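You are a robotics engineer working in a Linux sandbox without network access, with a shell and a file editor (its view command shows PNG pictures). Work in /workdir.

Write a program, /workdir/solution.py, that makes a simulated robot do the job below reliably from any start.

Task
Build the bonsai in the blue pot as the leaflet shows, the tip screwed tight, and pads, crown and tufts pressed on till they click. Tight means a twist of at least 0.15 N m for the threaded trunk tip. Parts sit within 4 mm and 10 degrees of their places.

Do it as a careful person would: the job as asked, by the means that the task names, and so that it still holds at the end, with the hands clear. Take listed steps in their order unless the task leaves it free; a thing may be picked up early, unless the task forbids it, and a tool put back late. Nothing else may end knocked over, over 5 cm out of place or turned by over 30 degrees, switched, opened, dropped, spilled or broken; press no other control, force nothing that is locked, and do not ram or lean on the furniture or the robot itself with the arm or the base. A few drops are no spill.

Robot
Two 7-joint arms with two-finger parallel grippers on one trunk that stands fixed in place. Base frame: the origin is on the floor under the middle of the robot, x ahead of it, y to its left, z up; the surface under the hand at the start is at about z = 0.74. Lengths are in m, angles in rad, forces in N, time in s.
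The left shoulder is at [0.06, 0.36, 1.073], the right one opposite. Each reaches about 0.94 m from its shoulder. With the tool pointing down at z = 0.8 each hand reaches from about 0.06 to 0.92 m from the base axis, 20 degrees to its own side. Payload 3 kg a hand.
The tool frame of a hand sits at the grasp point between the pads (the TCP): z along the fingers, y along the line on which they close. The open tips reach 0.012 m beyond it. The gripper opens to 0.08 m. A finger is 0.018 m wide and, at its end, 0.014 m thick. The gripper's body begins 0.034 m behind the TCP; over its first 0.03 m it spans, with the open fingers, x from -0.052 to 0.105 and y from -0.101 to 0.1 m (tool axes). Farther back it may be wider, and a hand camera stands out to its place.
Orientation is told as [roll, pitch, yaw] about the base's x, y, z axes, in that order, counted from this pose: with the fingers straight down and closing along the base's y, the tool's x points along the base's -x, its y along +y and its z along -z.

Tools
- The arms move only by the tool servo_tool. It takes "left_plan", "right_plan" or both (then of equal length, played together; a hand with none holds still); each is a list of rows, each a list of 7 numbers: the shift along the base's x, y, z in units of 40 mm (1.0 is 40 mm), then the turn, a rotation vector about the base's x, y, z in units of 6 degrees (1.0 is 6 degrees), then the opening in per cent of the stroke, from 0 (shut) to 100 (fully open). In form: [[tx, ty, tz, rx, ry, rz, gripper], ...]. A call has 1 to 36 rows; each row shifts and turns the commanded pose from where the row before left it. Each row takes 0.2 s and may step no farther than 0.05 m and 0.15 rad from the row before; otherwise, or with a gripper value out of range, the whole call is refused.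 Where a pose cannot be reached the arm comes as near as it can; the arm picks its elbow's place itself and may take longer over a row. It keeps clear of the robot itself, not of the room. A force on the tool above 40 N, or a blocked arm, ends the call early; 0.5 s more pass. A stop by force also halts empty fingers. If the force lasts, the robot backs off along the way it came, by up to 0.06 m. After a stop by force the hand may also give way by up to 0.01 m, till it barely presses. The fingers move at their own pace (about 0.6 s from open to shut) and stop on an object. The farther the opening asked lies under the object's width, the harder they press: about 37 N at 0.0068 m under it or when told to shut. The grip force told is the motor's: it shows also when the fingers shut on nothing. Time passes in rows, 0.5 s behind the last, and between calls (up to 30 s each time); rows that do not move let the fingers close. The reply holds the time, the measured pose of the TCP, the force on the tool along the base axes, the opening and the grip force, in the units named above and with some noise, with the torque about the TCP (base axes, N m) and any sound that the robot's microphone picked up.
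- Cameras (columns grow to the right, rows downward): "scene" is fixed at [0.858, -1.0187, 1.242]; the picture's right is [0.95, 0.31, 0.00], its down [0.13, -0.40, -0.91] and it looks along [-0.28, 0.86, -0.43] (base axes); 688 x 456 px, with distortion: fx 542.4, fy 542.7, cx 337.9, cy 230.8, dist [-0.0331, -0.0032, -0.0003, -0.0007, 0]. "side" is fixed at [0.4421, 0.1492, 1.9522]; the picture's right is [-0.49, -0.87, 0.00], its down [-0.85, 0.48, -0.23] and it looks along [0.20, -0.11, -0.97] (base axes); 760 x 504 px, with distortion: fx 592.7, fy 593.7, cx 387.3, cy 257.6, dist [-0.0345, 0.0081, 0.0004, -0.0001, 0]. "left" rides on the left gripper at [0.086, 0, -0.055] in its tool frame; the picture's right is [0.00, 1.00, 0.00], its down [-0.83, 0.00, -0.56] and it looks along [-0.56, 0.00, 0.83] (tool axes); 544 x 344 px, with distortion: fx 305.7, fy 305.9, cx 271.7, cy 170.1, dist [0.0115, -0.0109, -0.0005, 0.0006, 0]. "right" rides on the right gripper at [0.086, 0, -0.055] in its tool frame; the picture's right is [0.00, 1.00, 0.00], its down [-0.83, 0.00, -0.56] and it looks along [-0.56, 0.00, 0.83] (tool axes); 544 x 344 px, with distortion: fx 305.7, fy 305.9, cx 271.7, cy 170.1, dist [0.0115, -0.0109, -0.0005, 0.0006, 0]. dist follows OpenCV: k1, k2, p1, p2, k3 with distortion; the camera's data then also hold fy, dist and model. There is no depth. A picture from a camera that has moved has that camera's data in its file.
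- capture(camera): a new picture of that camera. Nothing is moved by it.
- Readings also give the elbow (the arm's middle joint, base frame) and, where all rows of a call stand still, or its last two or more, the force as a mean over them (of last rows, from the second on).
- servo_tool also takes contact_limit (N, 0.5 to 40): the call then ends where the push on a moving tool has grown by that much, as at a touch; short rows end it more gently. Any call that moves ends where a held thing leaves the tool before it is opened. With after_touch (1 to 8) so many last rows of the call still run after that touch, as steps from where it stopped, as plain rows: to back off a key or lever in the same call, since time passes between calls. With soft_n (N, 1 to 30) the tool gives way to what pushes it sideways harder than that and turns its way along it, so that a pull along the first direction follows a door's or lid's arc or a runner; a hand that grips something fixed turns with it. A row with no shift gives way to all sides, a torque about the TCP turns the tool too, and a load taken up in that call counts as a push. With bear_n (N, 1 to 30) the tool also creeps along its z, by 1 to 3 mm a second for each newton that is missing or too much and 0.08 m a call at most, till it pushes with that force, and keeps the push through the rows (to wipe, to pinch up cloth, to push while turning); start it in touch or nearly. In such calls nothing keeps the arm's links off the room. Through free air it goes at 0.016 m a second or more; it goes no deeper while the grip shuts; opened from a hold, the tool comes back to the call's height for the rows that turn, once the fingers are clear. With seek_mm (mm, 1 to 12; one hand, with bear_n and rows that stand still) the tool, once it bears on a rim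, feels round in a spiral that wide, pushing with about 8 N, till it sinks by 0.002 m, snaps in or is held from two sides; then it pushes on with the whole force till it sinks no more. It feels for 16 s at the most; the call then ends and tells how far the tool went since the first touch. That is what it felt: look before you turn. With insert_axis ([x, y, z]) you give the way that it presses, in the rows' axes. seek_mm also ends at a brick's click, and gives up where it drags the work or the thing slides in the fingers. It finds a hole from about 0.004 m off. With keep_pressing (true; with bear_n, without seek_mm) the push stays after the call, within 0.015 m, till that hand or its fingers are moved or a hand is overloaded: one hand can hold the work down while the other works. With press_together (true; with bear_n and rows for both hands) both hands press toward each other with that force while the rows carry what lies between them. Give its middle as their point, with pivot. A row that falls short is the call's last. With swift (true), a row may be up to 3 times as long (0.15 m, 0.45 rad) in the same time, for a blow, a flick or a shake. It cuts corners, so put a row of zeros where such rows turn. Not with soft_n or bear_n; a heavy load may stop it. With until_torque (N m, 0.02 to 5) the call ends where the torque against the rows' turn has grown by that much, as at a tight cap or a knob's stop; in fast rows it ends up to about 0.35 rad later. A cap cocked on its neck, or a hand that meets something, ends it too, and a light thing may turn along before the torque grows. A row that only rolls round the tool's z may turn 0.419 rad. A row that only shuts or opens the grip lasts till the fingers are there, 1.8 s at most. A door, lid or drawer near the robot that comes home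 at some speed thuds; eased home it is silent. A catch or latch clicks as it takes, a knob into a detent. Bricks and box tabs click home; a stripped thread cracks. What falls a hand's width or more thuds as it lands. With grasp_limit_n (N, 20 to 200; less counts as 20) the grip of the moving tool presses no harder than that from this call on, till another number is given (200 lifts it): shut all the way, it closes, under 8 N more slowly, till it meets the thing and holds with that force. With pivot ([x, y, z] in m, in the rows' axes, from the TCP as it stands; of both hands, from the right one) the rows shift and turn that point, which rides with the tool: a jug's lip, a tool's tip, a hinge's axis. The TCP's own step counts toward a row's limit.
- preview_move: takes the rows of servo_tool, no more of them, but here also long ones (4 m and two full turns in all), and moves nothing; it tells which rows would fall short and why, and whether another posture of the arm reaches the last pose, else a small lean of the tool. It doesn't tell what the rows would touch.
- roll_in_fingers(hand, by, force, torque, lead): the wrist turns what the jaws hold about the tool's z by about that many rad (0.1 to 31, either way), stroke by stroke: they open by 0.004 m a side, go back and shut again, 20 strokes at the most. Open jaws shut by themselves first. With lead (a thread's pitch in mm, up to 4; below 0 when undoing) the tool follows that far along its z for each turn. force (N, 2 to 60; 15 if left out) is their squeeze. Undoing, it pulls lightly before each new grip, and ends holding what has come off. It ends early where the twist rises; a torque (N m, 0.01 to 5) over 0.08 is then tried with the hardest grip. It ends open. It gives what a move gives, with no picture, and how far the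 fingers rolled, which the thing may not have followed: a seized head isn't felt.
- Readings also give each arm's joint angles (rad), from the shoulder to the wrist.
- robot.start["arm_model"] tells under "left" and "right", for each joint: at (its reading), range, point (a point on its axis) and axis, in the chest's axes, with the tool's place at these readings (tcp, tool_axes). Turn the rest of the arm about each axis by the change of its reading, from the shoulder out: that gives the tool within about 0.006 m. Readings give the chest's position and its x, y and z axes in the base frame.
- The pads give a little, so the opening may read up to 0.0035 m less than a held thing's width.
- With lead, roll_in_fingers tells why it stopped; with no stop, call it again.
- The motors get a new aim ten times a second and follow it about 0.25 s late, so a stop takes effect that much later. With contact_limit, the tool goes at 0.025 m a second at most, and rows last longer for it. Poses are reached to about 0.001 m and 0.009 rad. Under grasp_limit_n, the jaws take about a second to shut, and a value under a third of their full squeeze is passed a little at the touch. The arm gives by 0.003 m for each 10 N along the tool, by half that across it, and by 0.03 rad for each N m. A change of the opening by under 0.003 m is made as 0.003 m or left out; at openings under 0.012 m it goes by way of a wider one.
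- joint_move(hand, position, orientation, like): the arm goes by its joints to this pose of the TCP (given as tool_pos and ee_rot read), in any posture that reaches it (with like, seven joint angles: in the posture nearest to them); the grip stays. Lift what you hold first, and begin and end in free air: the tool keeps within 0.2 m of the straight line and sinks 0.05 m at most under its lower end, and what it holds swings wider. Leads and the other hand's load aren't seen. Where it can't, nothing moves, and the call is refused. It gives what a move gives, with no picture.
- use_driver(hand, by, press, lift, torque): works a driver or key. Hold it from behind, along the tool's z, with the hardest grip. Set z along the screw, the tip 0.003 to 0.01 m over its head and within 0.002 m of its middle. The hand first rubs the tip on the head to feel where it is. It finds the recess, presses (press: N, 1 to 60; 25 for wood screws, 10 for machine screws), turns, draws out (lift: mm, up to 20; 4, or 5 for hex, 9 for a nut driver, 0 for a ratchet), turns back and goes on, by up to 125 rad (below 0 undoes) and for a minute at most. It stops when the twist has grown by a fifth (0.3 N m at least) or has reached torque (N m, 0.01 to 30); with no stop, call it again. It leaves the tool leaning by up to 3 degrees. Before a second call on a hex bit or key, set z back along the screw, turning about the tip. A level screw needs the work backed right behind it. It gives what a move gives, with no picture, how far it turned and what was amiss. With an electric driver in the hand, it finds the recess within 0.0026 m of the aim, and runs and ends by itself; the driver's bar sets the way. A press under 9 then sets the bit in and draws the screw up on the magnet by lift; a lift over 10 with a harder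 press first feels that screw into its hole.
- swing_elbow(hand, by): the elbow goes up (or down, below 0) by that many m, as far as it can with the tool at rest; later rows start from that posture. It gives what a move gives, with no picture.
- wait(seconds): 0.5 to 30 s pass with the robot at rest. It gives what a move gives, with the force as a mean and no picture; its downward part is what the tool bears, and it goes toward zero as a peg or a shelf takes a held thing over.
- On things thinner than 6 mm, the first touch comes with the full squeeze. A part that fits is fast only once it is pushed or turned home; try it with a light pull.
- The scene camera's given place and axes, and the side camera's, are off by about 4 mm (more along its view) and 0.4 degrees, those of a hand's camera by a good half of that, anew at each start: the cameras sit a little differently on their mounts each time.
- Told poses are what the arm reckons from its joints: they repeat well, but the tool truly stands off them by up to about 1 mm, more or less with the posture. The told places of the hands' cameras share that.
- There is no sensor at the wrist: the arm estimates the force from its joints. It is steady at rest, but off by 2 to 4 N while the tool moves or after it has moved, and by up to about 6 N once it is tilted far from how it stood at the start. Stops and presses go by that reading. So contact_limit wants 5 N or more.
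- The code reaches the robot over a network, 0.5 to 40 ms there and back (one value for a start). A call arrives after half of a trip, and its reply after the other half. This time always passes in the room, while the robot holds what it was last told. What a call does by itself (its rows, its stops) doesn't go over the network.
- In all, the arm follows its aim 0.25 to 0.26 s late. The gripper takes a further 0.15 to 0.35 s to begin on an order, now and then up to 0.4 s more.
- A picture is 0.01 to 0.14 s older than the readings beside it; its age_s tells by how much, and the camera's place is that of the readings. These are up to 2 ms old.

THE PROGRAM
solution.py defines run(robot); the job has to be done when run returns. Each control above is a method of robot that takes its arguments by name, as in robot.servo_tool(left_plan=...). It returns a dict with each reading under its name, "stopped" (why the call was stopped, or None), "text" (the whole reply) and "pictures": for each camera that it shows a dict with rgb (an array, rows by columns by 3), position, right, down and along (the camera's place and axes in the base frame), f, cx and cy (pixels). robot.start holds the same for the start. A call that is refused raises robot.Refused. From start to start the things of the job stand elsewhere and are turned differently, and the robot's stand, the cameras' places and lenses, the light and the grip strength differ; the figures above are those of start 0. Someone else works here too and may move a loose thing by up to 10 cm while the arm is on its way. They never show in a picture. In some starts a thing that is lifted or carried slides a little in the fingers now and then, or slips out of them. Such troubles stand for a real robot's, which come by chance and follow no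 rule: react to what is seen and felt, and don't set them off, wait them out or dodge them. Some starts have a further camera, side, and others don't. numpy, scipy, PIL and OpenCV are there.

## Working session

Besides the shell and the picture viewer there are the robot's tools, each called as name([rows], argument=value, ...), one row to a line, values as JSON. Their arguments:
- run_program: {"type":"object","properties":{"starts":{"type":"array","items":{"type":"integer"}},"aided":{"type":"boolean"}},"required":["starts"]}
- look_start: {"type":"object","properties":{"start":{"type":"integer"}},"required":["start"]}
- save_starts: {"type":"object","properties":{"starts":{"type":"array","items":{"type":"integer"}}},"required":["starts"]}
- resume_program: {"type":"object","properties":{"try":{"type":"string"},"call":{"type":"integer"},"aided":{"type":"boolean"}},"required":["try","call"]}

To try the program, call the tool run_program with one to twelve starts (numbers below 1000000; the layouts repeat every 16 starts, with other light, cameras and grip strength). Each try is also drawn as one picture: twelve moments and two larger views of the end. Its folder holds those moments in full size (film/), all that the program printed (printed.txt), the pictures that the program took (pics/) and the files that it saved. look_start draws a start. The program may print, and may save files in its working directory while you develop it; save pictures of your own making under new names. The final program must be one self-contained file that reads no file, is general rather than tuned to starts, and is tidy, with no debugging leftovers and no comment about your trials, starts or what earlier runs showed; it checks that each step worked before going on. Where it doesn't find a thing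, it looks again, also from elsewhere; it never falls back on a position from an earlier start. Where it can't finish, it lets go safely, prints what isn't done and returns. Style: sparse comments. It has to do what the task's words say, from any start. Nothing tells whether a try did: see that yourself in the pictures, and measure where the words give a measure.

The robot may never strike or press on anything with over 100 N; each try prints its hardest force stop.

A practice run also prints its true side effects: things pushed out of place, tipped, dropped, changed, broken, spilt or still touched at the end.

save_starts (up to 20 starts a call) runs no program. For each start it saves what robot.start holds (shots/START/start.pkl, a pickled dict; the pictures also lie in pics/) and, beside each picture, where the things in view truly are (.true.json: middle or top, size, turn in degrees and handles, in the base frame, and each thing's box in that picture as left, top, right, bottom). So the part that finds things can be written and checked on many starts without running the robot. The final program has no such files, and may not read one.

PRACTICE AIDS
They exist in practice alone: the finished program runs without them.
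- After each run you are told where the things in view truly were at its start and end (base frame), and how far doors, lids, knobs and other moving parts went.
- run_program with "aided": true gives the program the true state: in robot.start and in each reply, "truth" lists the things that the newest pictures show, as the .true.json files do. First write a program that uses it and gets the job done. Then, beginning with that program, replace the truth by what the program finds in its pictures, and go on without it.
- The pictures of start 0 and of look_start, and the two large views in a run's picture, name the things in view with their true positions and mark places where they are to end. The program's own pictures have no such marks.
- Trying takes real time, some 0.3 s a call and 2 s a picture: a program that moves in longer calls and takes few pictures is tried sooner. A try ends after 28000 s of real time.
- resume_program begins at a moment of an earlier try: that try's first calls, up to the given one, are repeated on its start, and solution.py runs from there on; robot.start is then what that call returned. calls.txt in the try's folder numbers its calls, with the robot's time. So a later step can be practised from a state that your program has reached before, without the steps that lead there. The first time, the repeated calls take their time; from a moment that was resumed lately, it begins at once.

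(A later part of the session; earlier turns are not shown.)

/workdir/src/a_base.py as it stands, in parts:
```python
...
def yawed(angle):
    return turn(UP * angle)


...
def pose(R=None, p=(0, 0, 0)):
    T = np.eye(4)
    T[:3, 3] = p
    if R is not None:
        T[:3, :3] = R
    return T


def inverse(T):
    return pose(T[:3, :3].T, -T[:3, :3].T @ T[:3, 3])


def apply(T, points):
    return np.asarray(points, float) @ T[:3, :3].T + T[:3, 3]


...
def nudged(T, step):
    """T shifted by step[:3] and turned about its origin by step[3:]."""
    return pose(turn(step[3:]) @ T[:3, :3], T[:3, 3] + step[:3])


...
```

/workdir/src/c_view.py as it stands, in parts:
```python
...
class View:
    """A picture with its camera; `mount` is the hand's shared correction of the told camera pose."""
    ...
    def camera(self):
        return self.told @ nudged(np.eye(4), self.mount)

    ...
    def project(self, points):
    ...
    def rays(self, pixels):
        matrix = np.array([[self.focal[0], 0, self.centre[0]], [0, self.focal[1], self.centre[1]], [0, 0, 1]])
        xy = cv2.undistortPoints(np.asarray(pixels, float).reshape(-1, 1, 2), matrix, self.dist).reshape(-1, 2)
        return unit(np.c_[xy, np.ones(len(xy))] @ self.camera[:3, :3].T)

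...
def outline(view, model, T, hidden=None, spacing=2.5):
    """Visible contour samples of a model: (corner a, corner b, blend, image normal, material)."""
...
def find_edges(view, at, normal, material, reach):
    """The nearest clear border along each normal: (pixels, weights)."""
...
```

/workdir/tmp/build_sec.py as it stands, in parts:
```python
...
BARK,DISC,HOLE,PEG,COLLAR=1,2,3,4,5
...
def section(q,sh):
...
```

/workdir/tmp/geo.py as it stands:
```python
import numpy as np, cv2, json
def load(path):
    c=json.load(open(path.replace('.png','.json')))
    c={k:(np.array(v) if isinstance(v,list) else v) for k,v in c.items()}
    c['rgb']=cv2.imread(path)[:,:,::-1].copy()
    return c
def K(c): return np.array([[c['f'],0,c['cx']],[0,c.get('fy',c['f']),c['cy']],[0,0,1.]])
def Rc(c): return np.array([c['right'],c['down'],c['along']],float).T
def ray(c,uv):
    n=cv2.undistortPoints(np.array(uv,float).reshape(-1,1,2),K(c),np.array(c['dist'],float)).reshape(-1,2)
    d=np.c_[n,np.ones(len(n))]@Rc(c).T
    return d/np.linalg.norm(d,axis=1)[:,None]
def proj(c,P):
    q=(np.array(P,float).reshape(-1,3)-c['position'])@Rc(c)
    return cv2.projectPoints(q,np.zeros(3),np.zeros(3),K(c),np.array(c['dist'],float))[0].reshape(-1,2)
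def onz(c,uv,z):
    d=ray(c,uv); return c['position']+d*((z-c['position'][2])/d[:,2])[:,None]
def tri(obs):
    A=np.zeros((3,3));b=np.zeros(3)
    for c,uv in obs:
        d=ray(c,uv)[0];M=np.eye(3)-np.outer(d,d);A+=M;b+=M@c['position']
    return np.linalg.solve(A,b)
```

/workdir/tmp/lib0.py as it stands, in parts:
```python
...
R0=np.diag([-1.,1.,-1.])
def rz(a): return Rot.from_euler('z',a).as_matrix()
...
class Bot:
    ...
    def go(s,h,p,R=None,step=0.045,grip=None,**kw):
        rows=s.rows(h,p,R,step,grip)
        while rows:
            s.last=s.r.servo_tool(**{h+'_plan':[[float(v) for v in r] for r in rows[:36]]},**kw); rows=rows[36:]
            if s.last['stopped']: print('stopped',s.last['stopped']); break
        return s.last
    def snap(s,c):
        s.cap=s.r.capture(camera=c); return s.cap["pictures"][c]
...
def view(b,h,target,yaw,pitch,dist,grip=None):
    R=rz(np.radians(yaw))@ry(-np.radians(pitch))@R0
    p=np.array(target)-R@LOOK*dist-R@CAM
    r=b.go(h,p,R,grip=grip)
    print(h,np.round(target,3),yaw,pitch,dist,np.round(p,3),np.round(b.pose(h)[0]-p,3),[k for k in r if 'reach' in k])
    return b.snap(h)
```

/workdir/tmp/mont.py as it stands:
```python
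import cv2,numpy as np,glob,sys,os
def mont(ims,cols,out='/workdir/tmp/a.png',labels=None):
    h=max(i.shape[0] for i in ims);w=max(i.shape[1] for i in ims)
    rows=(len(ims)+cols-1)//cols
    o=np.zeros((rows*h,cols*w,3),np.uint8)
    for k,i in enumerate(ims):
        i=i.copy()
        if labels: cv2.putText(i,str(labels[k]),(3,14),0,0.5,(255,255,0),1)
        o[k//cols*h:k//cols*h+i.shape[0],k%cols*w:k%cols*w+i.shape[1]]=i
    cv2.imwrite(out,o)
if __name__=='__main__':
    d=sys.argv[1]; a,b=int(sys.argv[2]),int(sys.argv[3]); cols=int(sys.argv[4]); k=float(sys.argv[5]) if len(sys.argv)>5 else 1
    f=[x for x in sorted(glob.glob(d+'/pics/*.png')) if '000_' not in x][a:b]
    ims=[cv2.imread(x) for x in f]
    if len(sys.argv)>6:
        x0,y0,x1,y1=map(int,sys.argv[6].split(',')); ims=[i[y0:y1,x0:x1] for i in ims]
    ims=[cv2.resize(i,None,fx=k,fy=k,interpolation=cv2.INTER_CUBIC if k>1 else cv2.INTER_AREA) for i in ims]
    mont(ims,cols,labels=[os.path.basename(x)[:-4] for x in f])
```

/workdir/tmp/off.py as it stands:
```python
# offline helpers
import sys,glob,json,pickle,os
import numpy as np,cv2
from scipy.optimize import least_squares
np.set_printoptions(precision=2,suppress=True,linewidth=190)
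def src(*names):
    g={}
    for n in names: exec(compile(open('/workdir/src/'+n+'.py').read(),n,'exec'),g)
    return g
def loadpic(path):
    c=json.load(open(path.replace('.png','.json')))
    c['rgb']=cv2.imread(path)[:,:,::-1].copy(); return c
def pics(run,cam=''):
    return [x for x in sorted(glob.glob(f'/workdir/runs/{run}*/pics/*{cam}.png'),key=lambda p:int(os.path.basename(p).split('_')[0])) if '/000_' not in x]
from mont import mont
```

```bash
cd /workdir/tmp; cat > build_sec2.py <<'E'
from build_sec import *
from scipy.sparse import lil_matrix
init=pickle.load(open('init_sec.pkl','rb'))
mount=np.zeros(6)
F=pics('004'); V=[View(loadpic(f)) for f in F]; W=[View(loadpic(f)) for f in pics('005')[29:34]]
views={'yellow':V[0:8],'white':V[8:16],'blue':V[16:24],'orange':V[24:32],'red':W}
disc={'yellow':(3,-2,15),'white':(-3,1,12.5),'blue':(2,3,14),'orange':(0,0,11),'red':(-4,-1,17)}
Q={};T={}
for k,(t,L) in init.items():
    cx,cy,r=disc[k]; q=[24.5,0,0,r+4,cx,cy,r,r+1.5]
    pegs=L[1:3] if len(L)>2 else L[1:2]
    for p in pegs:
        f=L[3]*[1,1,0]+[0,0,11] if len(L)>2 else p*[.5,.5,0]+[0,0,12]
        q+=[*(f*[.3,.3,0]+[0,0,13]),*(f*[1.15,1.15,1]),*(p*[.95,.95,0]+[0,0,10]),*(p*[1,1,0]+[0,0,26.5]),6,3]
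    Q[k]=np.array(q,float);T[k]=t
    if k!='red': T[k][2,3]=0.74 if k=='white' else 0.749
sh=np.array([4.3,2,9,5,2.5])
keys=list(Q); allv=[(k,v) for k in keys for v in views[k]]; told=[v.told.copy() for _,v in allv]
x0=np.concatenate([np.zeros(6),sh]+[np.r_[np.zeros(6),Q[k]] for k in keys]+[np.zeros(6*len(allv))])
st={};i=11
for k in keys: st[k]=(i,i+6+len(Q[k])); i=st[k][1]
vi=i
def unpack(x):
    M={k:section(x[st[k][0]+6:st[k][1]],x[6:11]) for k in keys}
    P={k:nudged(T[k],x[st[k][0]:st[k][0]+6]*1e-3) for k in keys}
    for j,(k,v) in enumerate(allv):
        v.mount=x[:6]*1e-3; v.told=nudged(told[j],x[vi+6*j:vi+6*j+6]*1e-3)
    return M,P
sig=np.full(len(x0),6.); sig[:3]=3;sig[3:6]=5; sig[6:11]=1; sig[vi:]=np.tile([.3,.3,.3,1,1,1],len(allv))
for k in keys:
    a=st[k][0]; sig[a:a+6]=[5,5,.01,.01,.01,50] if k!='red' else [5,5,5,100,100,100]
    for b in range(a+14,st[k][1],14): sig[b:b+3]=2; sig[b+12:b+14]=1
sig[st['red'][0]+6]=.01; x0[st['red'][0]+6]=25
x=x0.copy()
for it,reach in enumerate([8,8,6,5,4,3,3,2,2]):
    M,P=unpack(x); obs=[]
    for k,v in allv:
        a,b,bl,n,m=outline(v,M[k],P[k]); Wd=apply(P[k],M[k].points); X=Wd[a]+(Wd[b]-Wd[a])*bl[:,None]
        e,w=find_edges(v,v.project(X),n,m,reach); obs.append((a,b,bl,n,e,w*np.where(m==BARK,.6,1.5),m))
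    def res(x):
        M,P=unpack(x); r=[]; Wd={k:apply(P[k],M[k].points) for k in keys}
        for (k,v),(a,b,bl,n,e,w,m) in zip(allv,obs):
            X=Wd[k][a]+(Wd[k][b]-Wd[k][a])*bl[:,None]; r.append(((v.project(X)-e)*n).sum(1))
        return np.concatenate(r)
    w0=np.concatenate([o[5] for o in obs]); r=res(x)
    J=np.zeros((len(r),len(x))); vid=np.concatenate([np.full(len(o[0]),j) for j,o in enumerate(obs)])
    for i in range(vi):
        d=np.zeros(len(x));d[i]=.01;J[:,i]=(res(x+d)-r)/.01
    for i in range(6):
        d=np.zeros(len(x));d[vi+i::6]=.01;J[np.arange(len(r)),vi+6*vid+i]=(res(x+d)-r)/.01
    dx=np.zeros(len(x))
    for _ in range(6):
        rr=r+J@dx; w=w0**2/(1+(rr/max(reach*.25,.5))**2)
        dx=-np.linalg.solve((J.T*w)@J+np.diag(sig**-2.),(J.T*w)@r+(x-x0)/sig**2)
    x+=dx; mm=np.concatenate([o[6] for o in obs])
    print(it,[round(np.median(np.abs(r[(mm==m)&(w0>0)])),2) for m in(BARK,DISC,HOLE,PEG)],x[:6],x[6:11])
M,P=unpack(x)
for k in keys:
    q=x[st[k][0]+6:st[k][1]]; print(k,P[k][:3,3]*1e3,np.degrees(Rotation.from_matrix(P[k][:3,:3]).as_euler('xyz')),q[:8]); print(q[8:].reshape(-1,14))
print('per view',x[vi:].reshape(-1,6).std(0))
pickle.dump(({k:x[st[k][0]+6:st[k][1]] for k in keys},x[:11],P),open('sec.pkl','wb'))
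ims=[]
for j in (1,5,9,13,17,21,25,29,32,33):
    k,v=allv[j]; a,b,bl,n,m=outline(v,M[k],P[k]); Wd=apply(P[k],M[k].points); uv=v.project(Wd[a]+(Wd[b]-Wd[a])*bl[:,None])
    im=cv2.resize(np.uint8(v.rgb[50:280,130:410,::-1]),None,fx=1.4,fy=1.4,interpolation=cv2.INTER_CUBIC)
    for u in (uv-[130,50]+.5)*1.4-.5: cv2.circle(im,(int(u[0]+.5),int(u[1]+.5)),0,(255,255,0),-1)
    ims.append(im)
mont(ims,5)
E
time python3 build_sec2.py
```

```text
0 [np.float64(2.45), np.float64(0.97), np.float64(0.84), np.float64(0.88)] [ 1.04 -1.11  1.11 -3.94 -3.81  1.89] [4.12 2.04 8.74 5.87 3.61]
1 [np.float64(0.63), np.float64(0.09), np.float64(0.08), np.float64(0.17)] [ 1.   -1.25  3.03 -5.11 -3.62  3.5 ] [4.08 2.03 8.77 5.81 3.56]
2 [np.float64(0.56), np.float64(0.08), np.float64(0.08), np.float64(0.16)] [ 0.98 -1.36  3.21 -5.87 -3.52  3.2 ] [4.07 2.02 8.76 5.81 3.44]
3 [np.float64(0.53), np.float64(0.07), np.float64(0.07), np.float64(0.16)] [ 0.96 -1.43  3.21 -6.34 -3.44  2.68] [4.07 2.03 8.76 5.81 3.39]
4 [np.float64(0.5), np.float64(0.07), np.float64(0.06), np.float64(0.16)] [ 0.94 -1.44  3.01 -6.48 -3.36  2.45] [4.08 2.03 8.76 5.82 3.33]
5 [np.float64(0.46), np.float64(0.06), np.float64(0.06), np.float64(0.15)] [ 0.91 -1.43  2.64 -6.55 -3.17  2.02] [4.08 2.03 8.77 5.83 3.26]
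6 [np.float64(0.45), np.float64(0.07), np.float64(0.06), np.float64(0.15)] [ 0.9  -1.45  2.37 -6.64 -3.14  2.01] [4.09 2.04 8.78 5.84 3.26]
7 [np.float64(0.41), np.float64(0.07), np.float64(0.06), np.float64(0.15)] [ 0.86 -1.39  1.94 -6.46 -2.89  1.52] [4.1  2.04 8.79 5.86 3.16]
8 [np.float64(0.4), np.float64(0.07), np.float64(0.06), np.float64(0.15)] [ 0.86 -1.39  1.91 -6.45 -2.84  1.48] [4.1  2.04 8.79 5.86 3.16]
yellow [570.82 350.63 749.  ] [ 0.   -0.   -3.81] [25.25 -3.72  0.21 18.79  3.97 -0.97 15.14 17.28]
[[ 17.66  -3.    13.84  62.04   5.32   6.89  95.12 -27.08   3.93 103.18 -21.94  27.57   6.29   2.15]
 [ 16.43   1.37  13.38  61.65  -2.96   2.89  73.21  37.64   3.72  85.24  33.66  27.7    5.73   3.33]]
white [496.28 264.37 740.  ] [-0.   -0.   75.83] [25.24  2.03  2.91 16.   -2.97 -0.01 12.45 14.67]
[[-10.61  -1.73  13.1  -35.01   6.11  11.06 -49.72 -10.09   2.44 -55.62  -8.23  27.19   5.79   2.83]]
blue [570.91 155.48 749.  ] [ -0.     0.   -91.29] [25.32  3.97 -0.8  17.51  1.97  2.95 13.7  15.94]
[[  3.1   13.78  13.44   2.    51.75  13.2   26.42  61.81  -1.58  26.96  73.37  27.6    6.26   2.8 ]
 [ -0.01  12.68  12.57   2.68  51.07   4.25 -33.32  59.41   2.21 -29.57  69.45  27.82   5.57   3.48]]
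orange [683.83 189.53 749.  ] [ 0.   -0.    3.56] [25.52 -2.73  0.   14.76  0.    0.   10.74 12.94]
[[ 10.61  -0.8   12.48  29.31 -17.36  13.7   48.18  -2.41   3.21  51.52  -7.9   27.79   5.19   3.27]]
red [871.93 212.93 743.44] [-1.88 -8.5  88.04] [25.    3.42 -3.08 20.73 -0.22 -3.1  17.   18.32]
[[ -16.98    6.21   12.39  -60.83    6.4    14.37  -68.47   32.27    0.98  -81.99   31.82   28.62    7.39    3.19]
 [ -18.67   -0.2    15.05  -59.02   17.69    7.42  -85.91  -30.26    2.25 -100.27  -24.83   28.92    7.29    2.82]]
per view [0.09 0.12 0.09 0.24 0.21 0.18]
real	0m17.067s
user	0m20.399s
sys	0m0.555s
```

View /workdir/tmp/a.png

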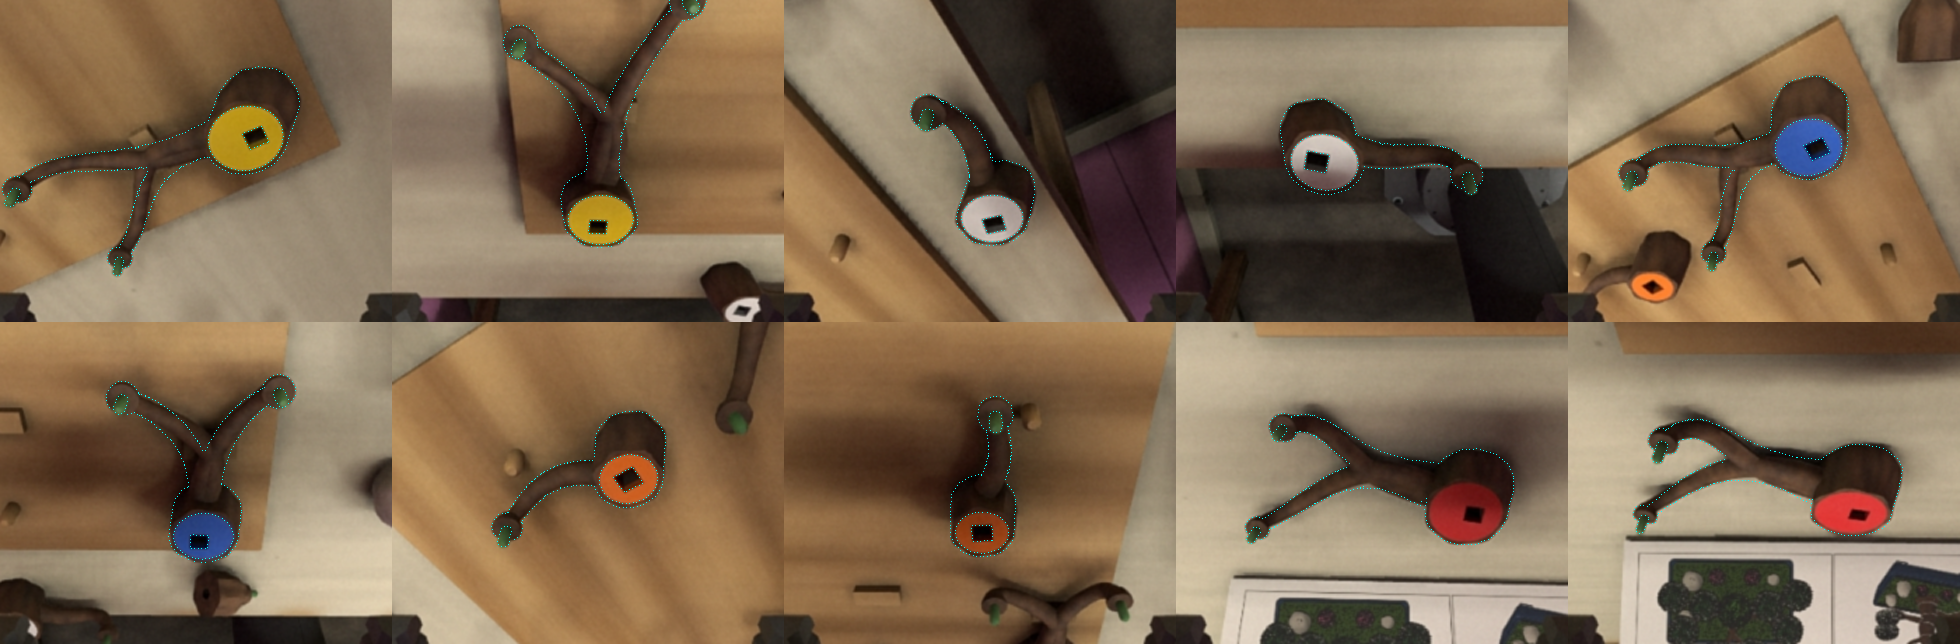

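```bash
cd /workdir; cat tmp/lib0.py > solution.py; cat >> solution.py <<'E'
def run(robot):
    b=Bot(robot)
    b.go('right',[0.4,-0.45,1.06])
    T=dict(red=[0.555,0.398,0.77],yellow=[0.555,0.503,0.77],blue=[0.545,0.306,0.77])
    for k,t in T.items():
        seq=[(0,-25),(70,25),(0,25),(-60,0),(-90,30),(-180,10),(-120,-25)]
        for yaw,pitch in seq:
            view(b,'left',t,yaw,pitch,0.2)
    b.go('left',[0.6,0.3,1.05],R0)
    pot=np.array([0.736,0.109,0.80])
    for yaw,pitch in [(0,0),(60,-10),(0,-25),(-60,0),(-120,0),(-180,0)]:
        view(b,'left',pot,yaw,pitch,0.27)
    b.go('left',[0.6,0.25,1.05],rz(-1.57)@R0)
    for yaw,pitch in [(-90,35),(-45,35),(0,35)]:
        view(b,'left',[0.725,0.1,0.87],yaw,pitch,0.2)
    b.go('left',[0.6,0.3,1.05],R0)
    for g in (100,60,30,0):
        b.go('left',[0.6,0.3,1.05],R0,grip=g); r=robot.wait(seconds=1); print(r['left_gripper_width']); b.snap('left')
E
```

```text
(no output)
```

run_program(starts=[6])

```text
start 6: the program ran to its end; ended at 104 s after 76 calls; force stops 0; side effects: none; picture: runs/007_start6/film.png
truly, at the start (base frame, m): glazed pot middle [0.736, 0.109, 0.839], turned 110.0 degrees; large rock middle [0.583, 0.181, 0.76], turned -73.0 degrees; medium rock middle [0.497, 0.022, 0.755], turned 107.0 degrees; small rock middle [0.545, 0.093, 0.753], turned -73.0 degrees; thickest trunk section middle [0.565, 0.398, 0.768], turned -178.0 degrees; thick trunk section middle [0.564, 0.503, 0.768], turned -4.0 degrees; medium trunk section middle [0.551, 0.306, 0.768], turned -91.0 degrees; thin trunk section middle [0.768, 0.547, 0.759], turned 55.0 degrees; thinnest trunk section middle [0.809, 0.435, 0.759], turned -15.0 degrees; blossom tuft middle [0.52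, 0.223, 0.75], turned 87.0 degrees; blossom tuft middle [0.456, 0.382, 0.75], turned -158.0 degrees; foliage pad middle [0.789, -0.124, 0.75], turned -119.0 degrees; foliage pad middle [0.593, -0.104, 0.75], turned -72.0 degrees; foliage pad middle [0.499, -0.348, 0.75], turned -53.0 degrees; foliage pad middle [0.669, -0.215, 0.75], turned 132.0 degrees; foliage pad middle [0.872, -0.224, 0.75], turned 98.0 degrees
truly, at the end (base frame, m): glazed pot middle [0.736, 0.109, 0.839], turned 110.0 degrees; large rock middle [0.583, 0.181, 0.76], turned -73.0 degrees; medium rock middle [0.497, 0.022, 0.755], turned 107.0 degrees; small rock middle [0.545, 0.093, 0.753], turned -73.0 degrees; thickest trunk section middle [0.565, 0.398, 0.768], turned -178.0 degrees; thick trunk section middle [0.564, 0.503, 0.768], turned -4.0 degrees; medium trunk section middle [0.551, 0.306, 0.768], turned -91.0 degrees; thin trunk section middle [0.768, 0.547, 0.759], turned 55.0 degrees; thinnest trunk section middle [0.809, 0.435, 0.759], turned -15.0 degrees; blossom tuft middle [0.52, 0.223, 0.75], turned 87.0 degrees; blossom tuft middle [0.456, 0.382, 0.75], turned -158.0 degrees; foliage pad middle [0.789, -0.124, 0.75], turned -119.0 degrees; foliage pad middle [0.593, -0.104, 0.75], turned -72.0 degrees; foliage pad middle [0.499, -0.348, 0.75], turned -53.0 degrees; foliage pad middle [0.669, -0.215, 0.75], turned 132.0 degrees; foliage pad middle [0.872, -0.224, 0.75], turned 98.0 degrees
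left [0.555 0.398 0.77 ] 0 -25 0.2 [0.577 0.398 0.881] [-0.  0.  0.] []
left [0.555 0.398 0.77 ] 70 25 0.2 [0.531 0.331 0.859] [ 0.001 -0.001 -0.   ] []
left [0.555 0.398 0.77 ] 0 25 0.2 [0.484 0.398 0.859] [-0.     0.001 -0.001] []
left [0.555 0.398 0.77 ] -60 0 0.2 [0.542 0.421 0.88 ] [ 0.    -0.     0.001] []
left [0.555 0.398 0.77 ] -90 30 0.2 [0.555 0.476 0.852] [-0.    -0.001  0.   ] []
left [0.555 0.398 0.77 ] -180 10 0.2 [0.6   0.398 0.874] [ 0.    -0.    -0.001] []
left [0.555 0.398 0.77 ] -120 -25 0.2 [0.544 0.379 0.881] [0.    0.002 0.001] []
left [0.555 0.503 0.77 ] 0 -25 0.2 [0.577 0.503 0.881] [-0.    -0.     0.001] []
left [0.555 0.503 0.77 ] 70 25 0.2 [0.531 0.436 0.859] [ 0. -0. -0.] []
left [0.555 0.503 0.77 ] 0 25 0.2 [0.484 0.503 0.859] [-0. -0.  0.] []
left [0.555 0.503 0.77 ] -60 0 0.2 [0.542 0.526 0.88 ] [-0. -0.  0.] []
left [0.555 0.503 0.77 ] -90 30 0.2 [0.555 0.581 0.852] [ 0.  0. -0.] []
left [0.555 0.503 0.77 ] -180 10 0.2 [0.6   0.503 0.874] [ 0.  0. -0.] []
left [0.555 0.503 0.77 ] -120 -25 0.2 [0.544 0.484 0.881] [ 0.     0.    -0.001] []
left [0.545 0.306 0.77 ] 0 -25 0.2 [0.567 0.306 0.881] [ 0.001 -0.001 -0.   ] []
left [0.545 0.306 0.77 ] 70 25 0.2 [0.521 0.239 0.859] [-0.    -0.001  0.   ] []
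left [0.545 0.306 0.77 ] 0 25 0.2 [0.474 0.306 0.859] [-0.     0.     0.001] []
left [0.545 0.306 0.77 ] -60 0 0.2 [0.532 0.329 0.88 ] [-0.     0.    -0.001] []
left [0.545 0.306 0.77 ] -90 30 0.2 [0.545 0.384 0.852] [ 0.    -0.001  0.   ] []
left [0.545 0.306 0.77 ] -180 10 0.2 [0.59  0.306 0.874] [0.001 0.001 0.   ] []
left [0.545 0.306 0.77 ] -120 -25 0.2 [0.534 0.287 0.881] [-0.     0.001  0.   ] []
left [0.736 0.109 0.8  ] 0 0 0.27 [0.67  0.109 0.968] [-0.001  0.    -0.001] []
left [0.736 0.109 0.8  ] 60 -10 0.27 [0.718 0.078 0.977] [0. 0. 0.] []
left [0.736 0.109 0.8  ] 0 -25 0.27 [0.747 0.109 0.98 ] [-0.008 -0.008 -0.001] ['left hand out of reach, approached as far as the arm can']
left [0.736 0.109 0.8  ] -60 0 0.27 [0.703 0.166 0.968] [0.    0.001 0.001] []
left [0.736 0.109 0.8  ] -120 0 0.27 [0.769 0.166 0.968] [-0.  0. -0.] []
left [0.736 0.109 0.8  ] -180 0 0.27 [0.802 0.109 0.968] [-0. -0. -0.] []
left [0.725 0.1   0.87 ] -90 35 0.2 [0.725 0.185 0.945] [0.001 0.001 0.001] []
left [0.725 0.1   0.87 ] -45 35 0.2 [0.665 0.16  0.945] [ 0. -0. -0.] []
left [0.725 0.1   0.87 ] 0 35 0.2 [0.64  0.1   0.945] [ 0.     0.    -0.001] []
0.08
0.048
0.0242
0.0
```

```bash
cd /workdir/tmp; cat > c2.py <<'E'
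from build_sec import *
V=[View(loadpic(f)) for f in pics('005')[:9]]
def tri(obs):
    A=np.zeros((3,3));b=np.zeros(3)
    for v,uv in obs:
        d=v.rays(uv)[0];M=np.eye(3)-np.outer(d,d);A+=M;b+=M@v.camera[:3,3]
    return np.linalg.solve(A,b)
a=lambda k,x,y:(V[k],((x-653*(k%3))/1.2,(y-413*(k//3))/1.2))
T=pose(yawed(np.radians(-78)),[.72,-.035,.74])
D=dict(big=[a(0,226,169),a(3,295,508),a(5,1726,623)],mid=[a(0,243,236),a(3,222,560),a(5,1732,548)],small=[a(0,420,129),a(3,419,637),a(1,962,84)],
 t1=[a(0,281,152),a(3,346,551),a(5,1673,641)],t2=[a(0,368,135),a(3,398,608),a(1,940,135)],foot=[a(0,342,216),a(3,316,633),a(5,1617,592)],
 top=[a(6,310,1119),a(8,1641,1122),a(5,1604,799)],sh=[a(6,310,1089),a(8,1640,1091)],c1=[a(0,157,135),a(3,291,425),a(5,1778,655)],c2=[a(0,472,75),a(1,920,16),a(2,1682,19)])
for k,o in D.items(): print(k,apply(inverse(T),tri(o))*1000)
E
python3 c2.py; cd ..; python3 tmp/mont.py runs/007_start6 27 34 4 0.9
```

```text
big [ 65.66 -33.74  42.53]
mid [74.07 28.37 43.  ]
small [-72.82 -35.06  43.33]
t1 [ 22.66 -39.82  45.98]
t2 [-37.47 -39.67  46.74]
foot [-9.21 17.39 54.13]
top [ -8.6   16.24 200.87]
sh [ -8.54  16.72 187.17]
c1 [101.1  -68.25  48.28]
c2 [-102.99  -66.76   52.05]
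```

View /workdir/tmp/a.png

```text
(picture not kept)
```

```bash
cd /workdir; ls runs src tmp
cd tmp; python3 -c "
from off import *
f=pics('005')[3];im=cv2.imread(f);a=cv2.resize(im[0:270,110:410],None,fx=3,fy=3,interpolation=cv2.INTER_CUBIC)
f=pics('007')[29];im=cv2.imread(f);b=cv2.resize(im[0:290,150:410],None,fx=3,fy=3,interpolation=cv2.INTER_CUBIC)
mont([a,b],2)"
```

```text
runs:
002_start0
003_start0
004_start0
005_start0
006_start0
007_start6

src:
a_base.py
c_view.py

tmp:
a.png
b.png
build_sec.py
build_sec2.py
c1.py
c2.py
geo.py
init_sec.pkl
lib0.py
mont.py
off.py
ov0.png
ov1.png
ov2.png
ov23.png
ov3.png
sec.pkl
truth.py
```

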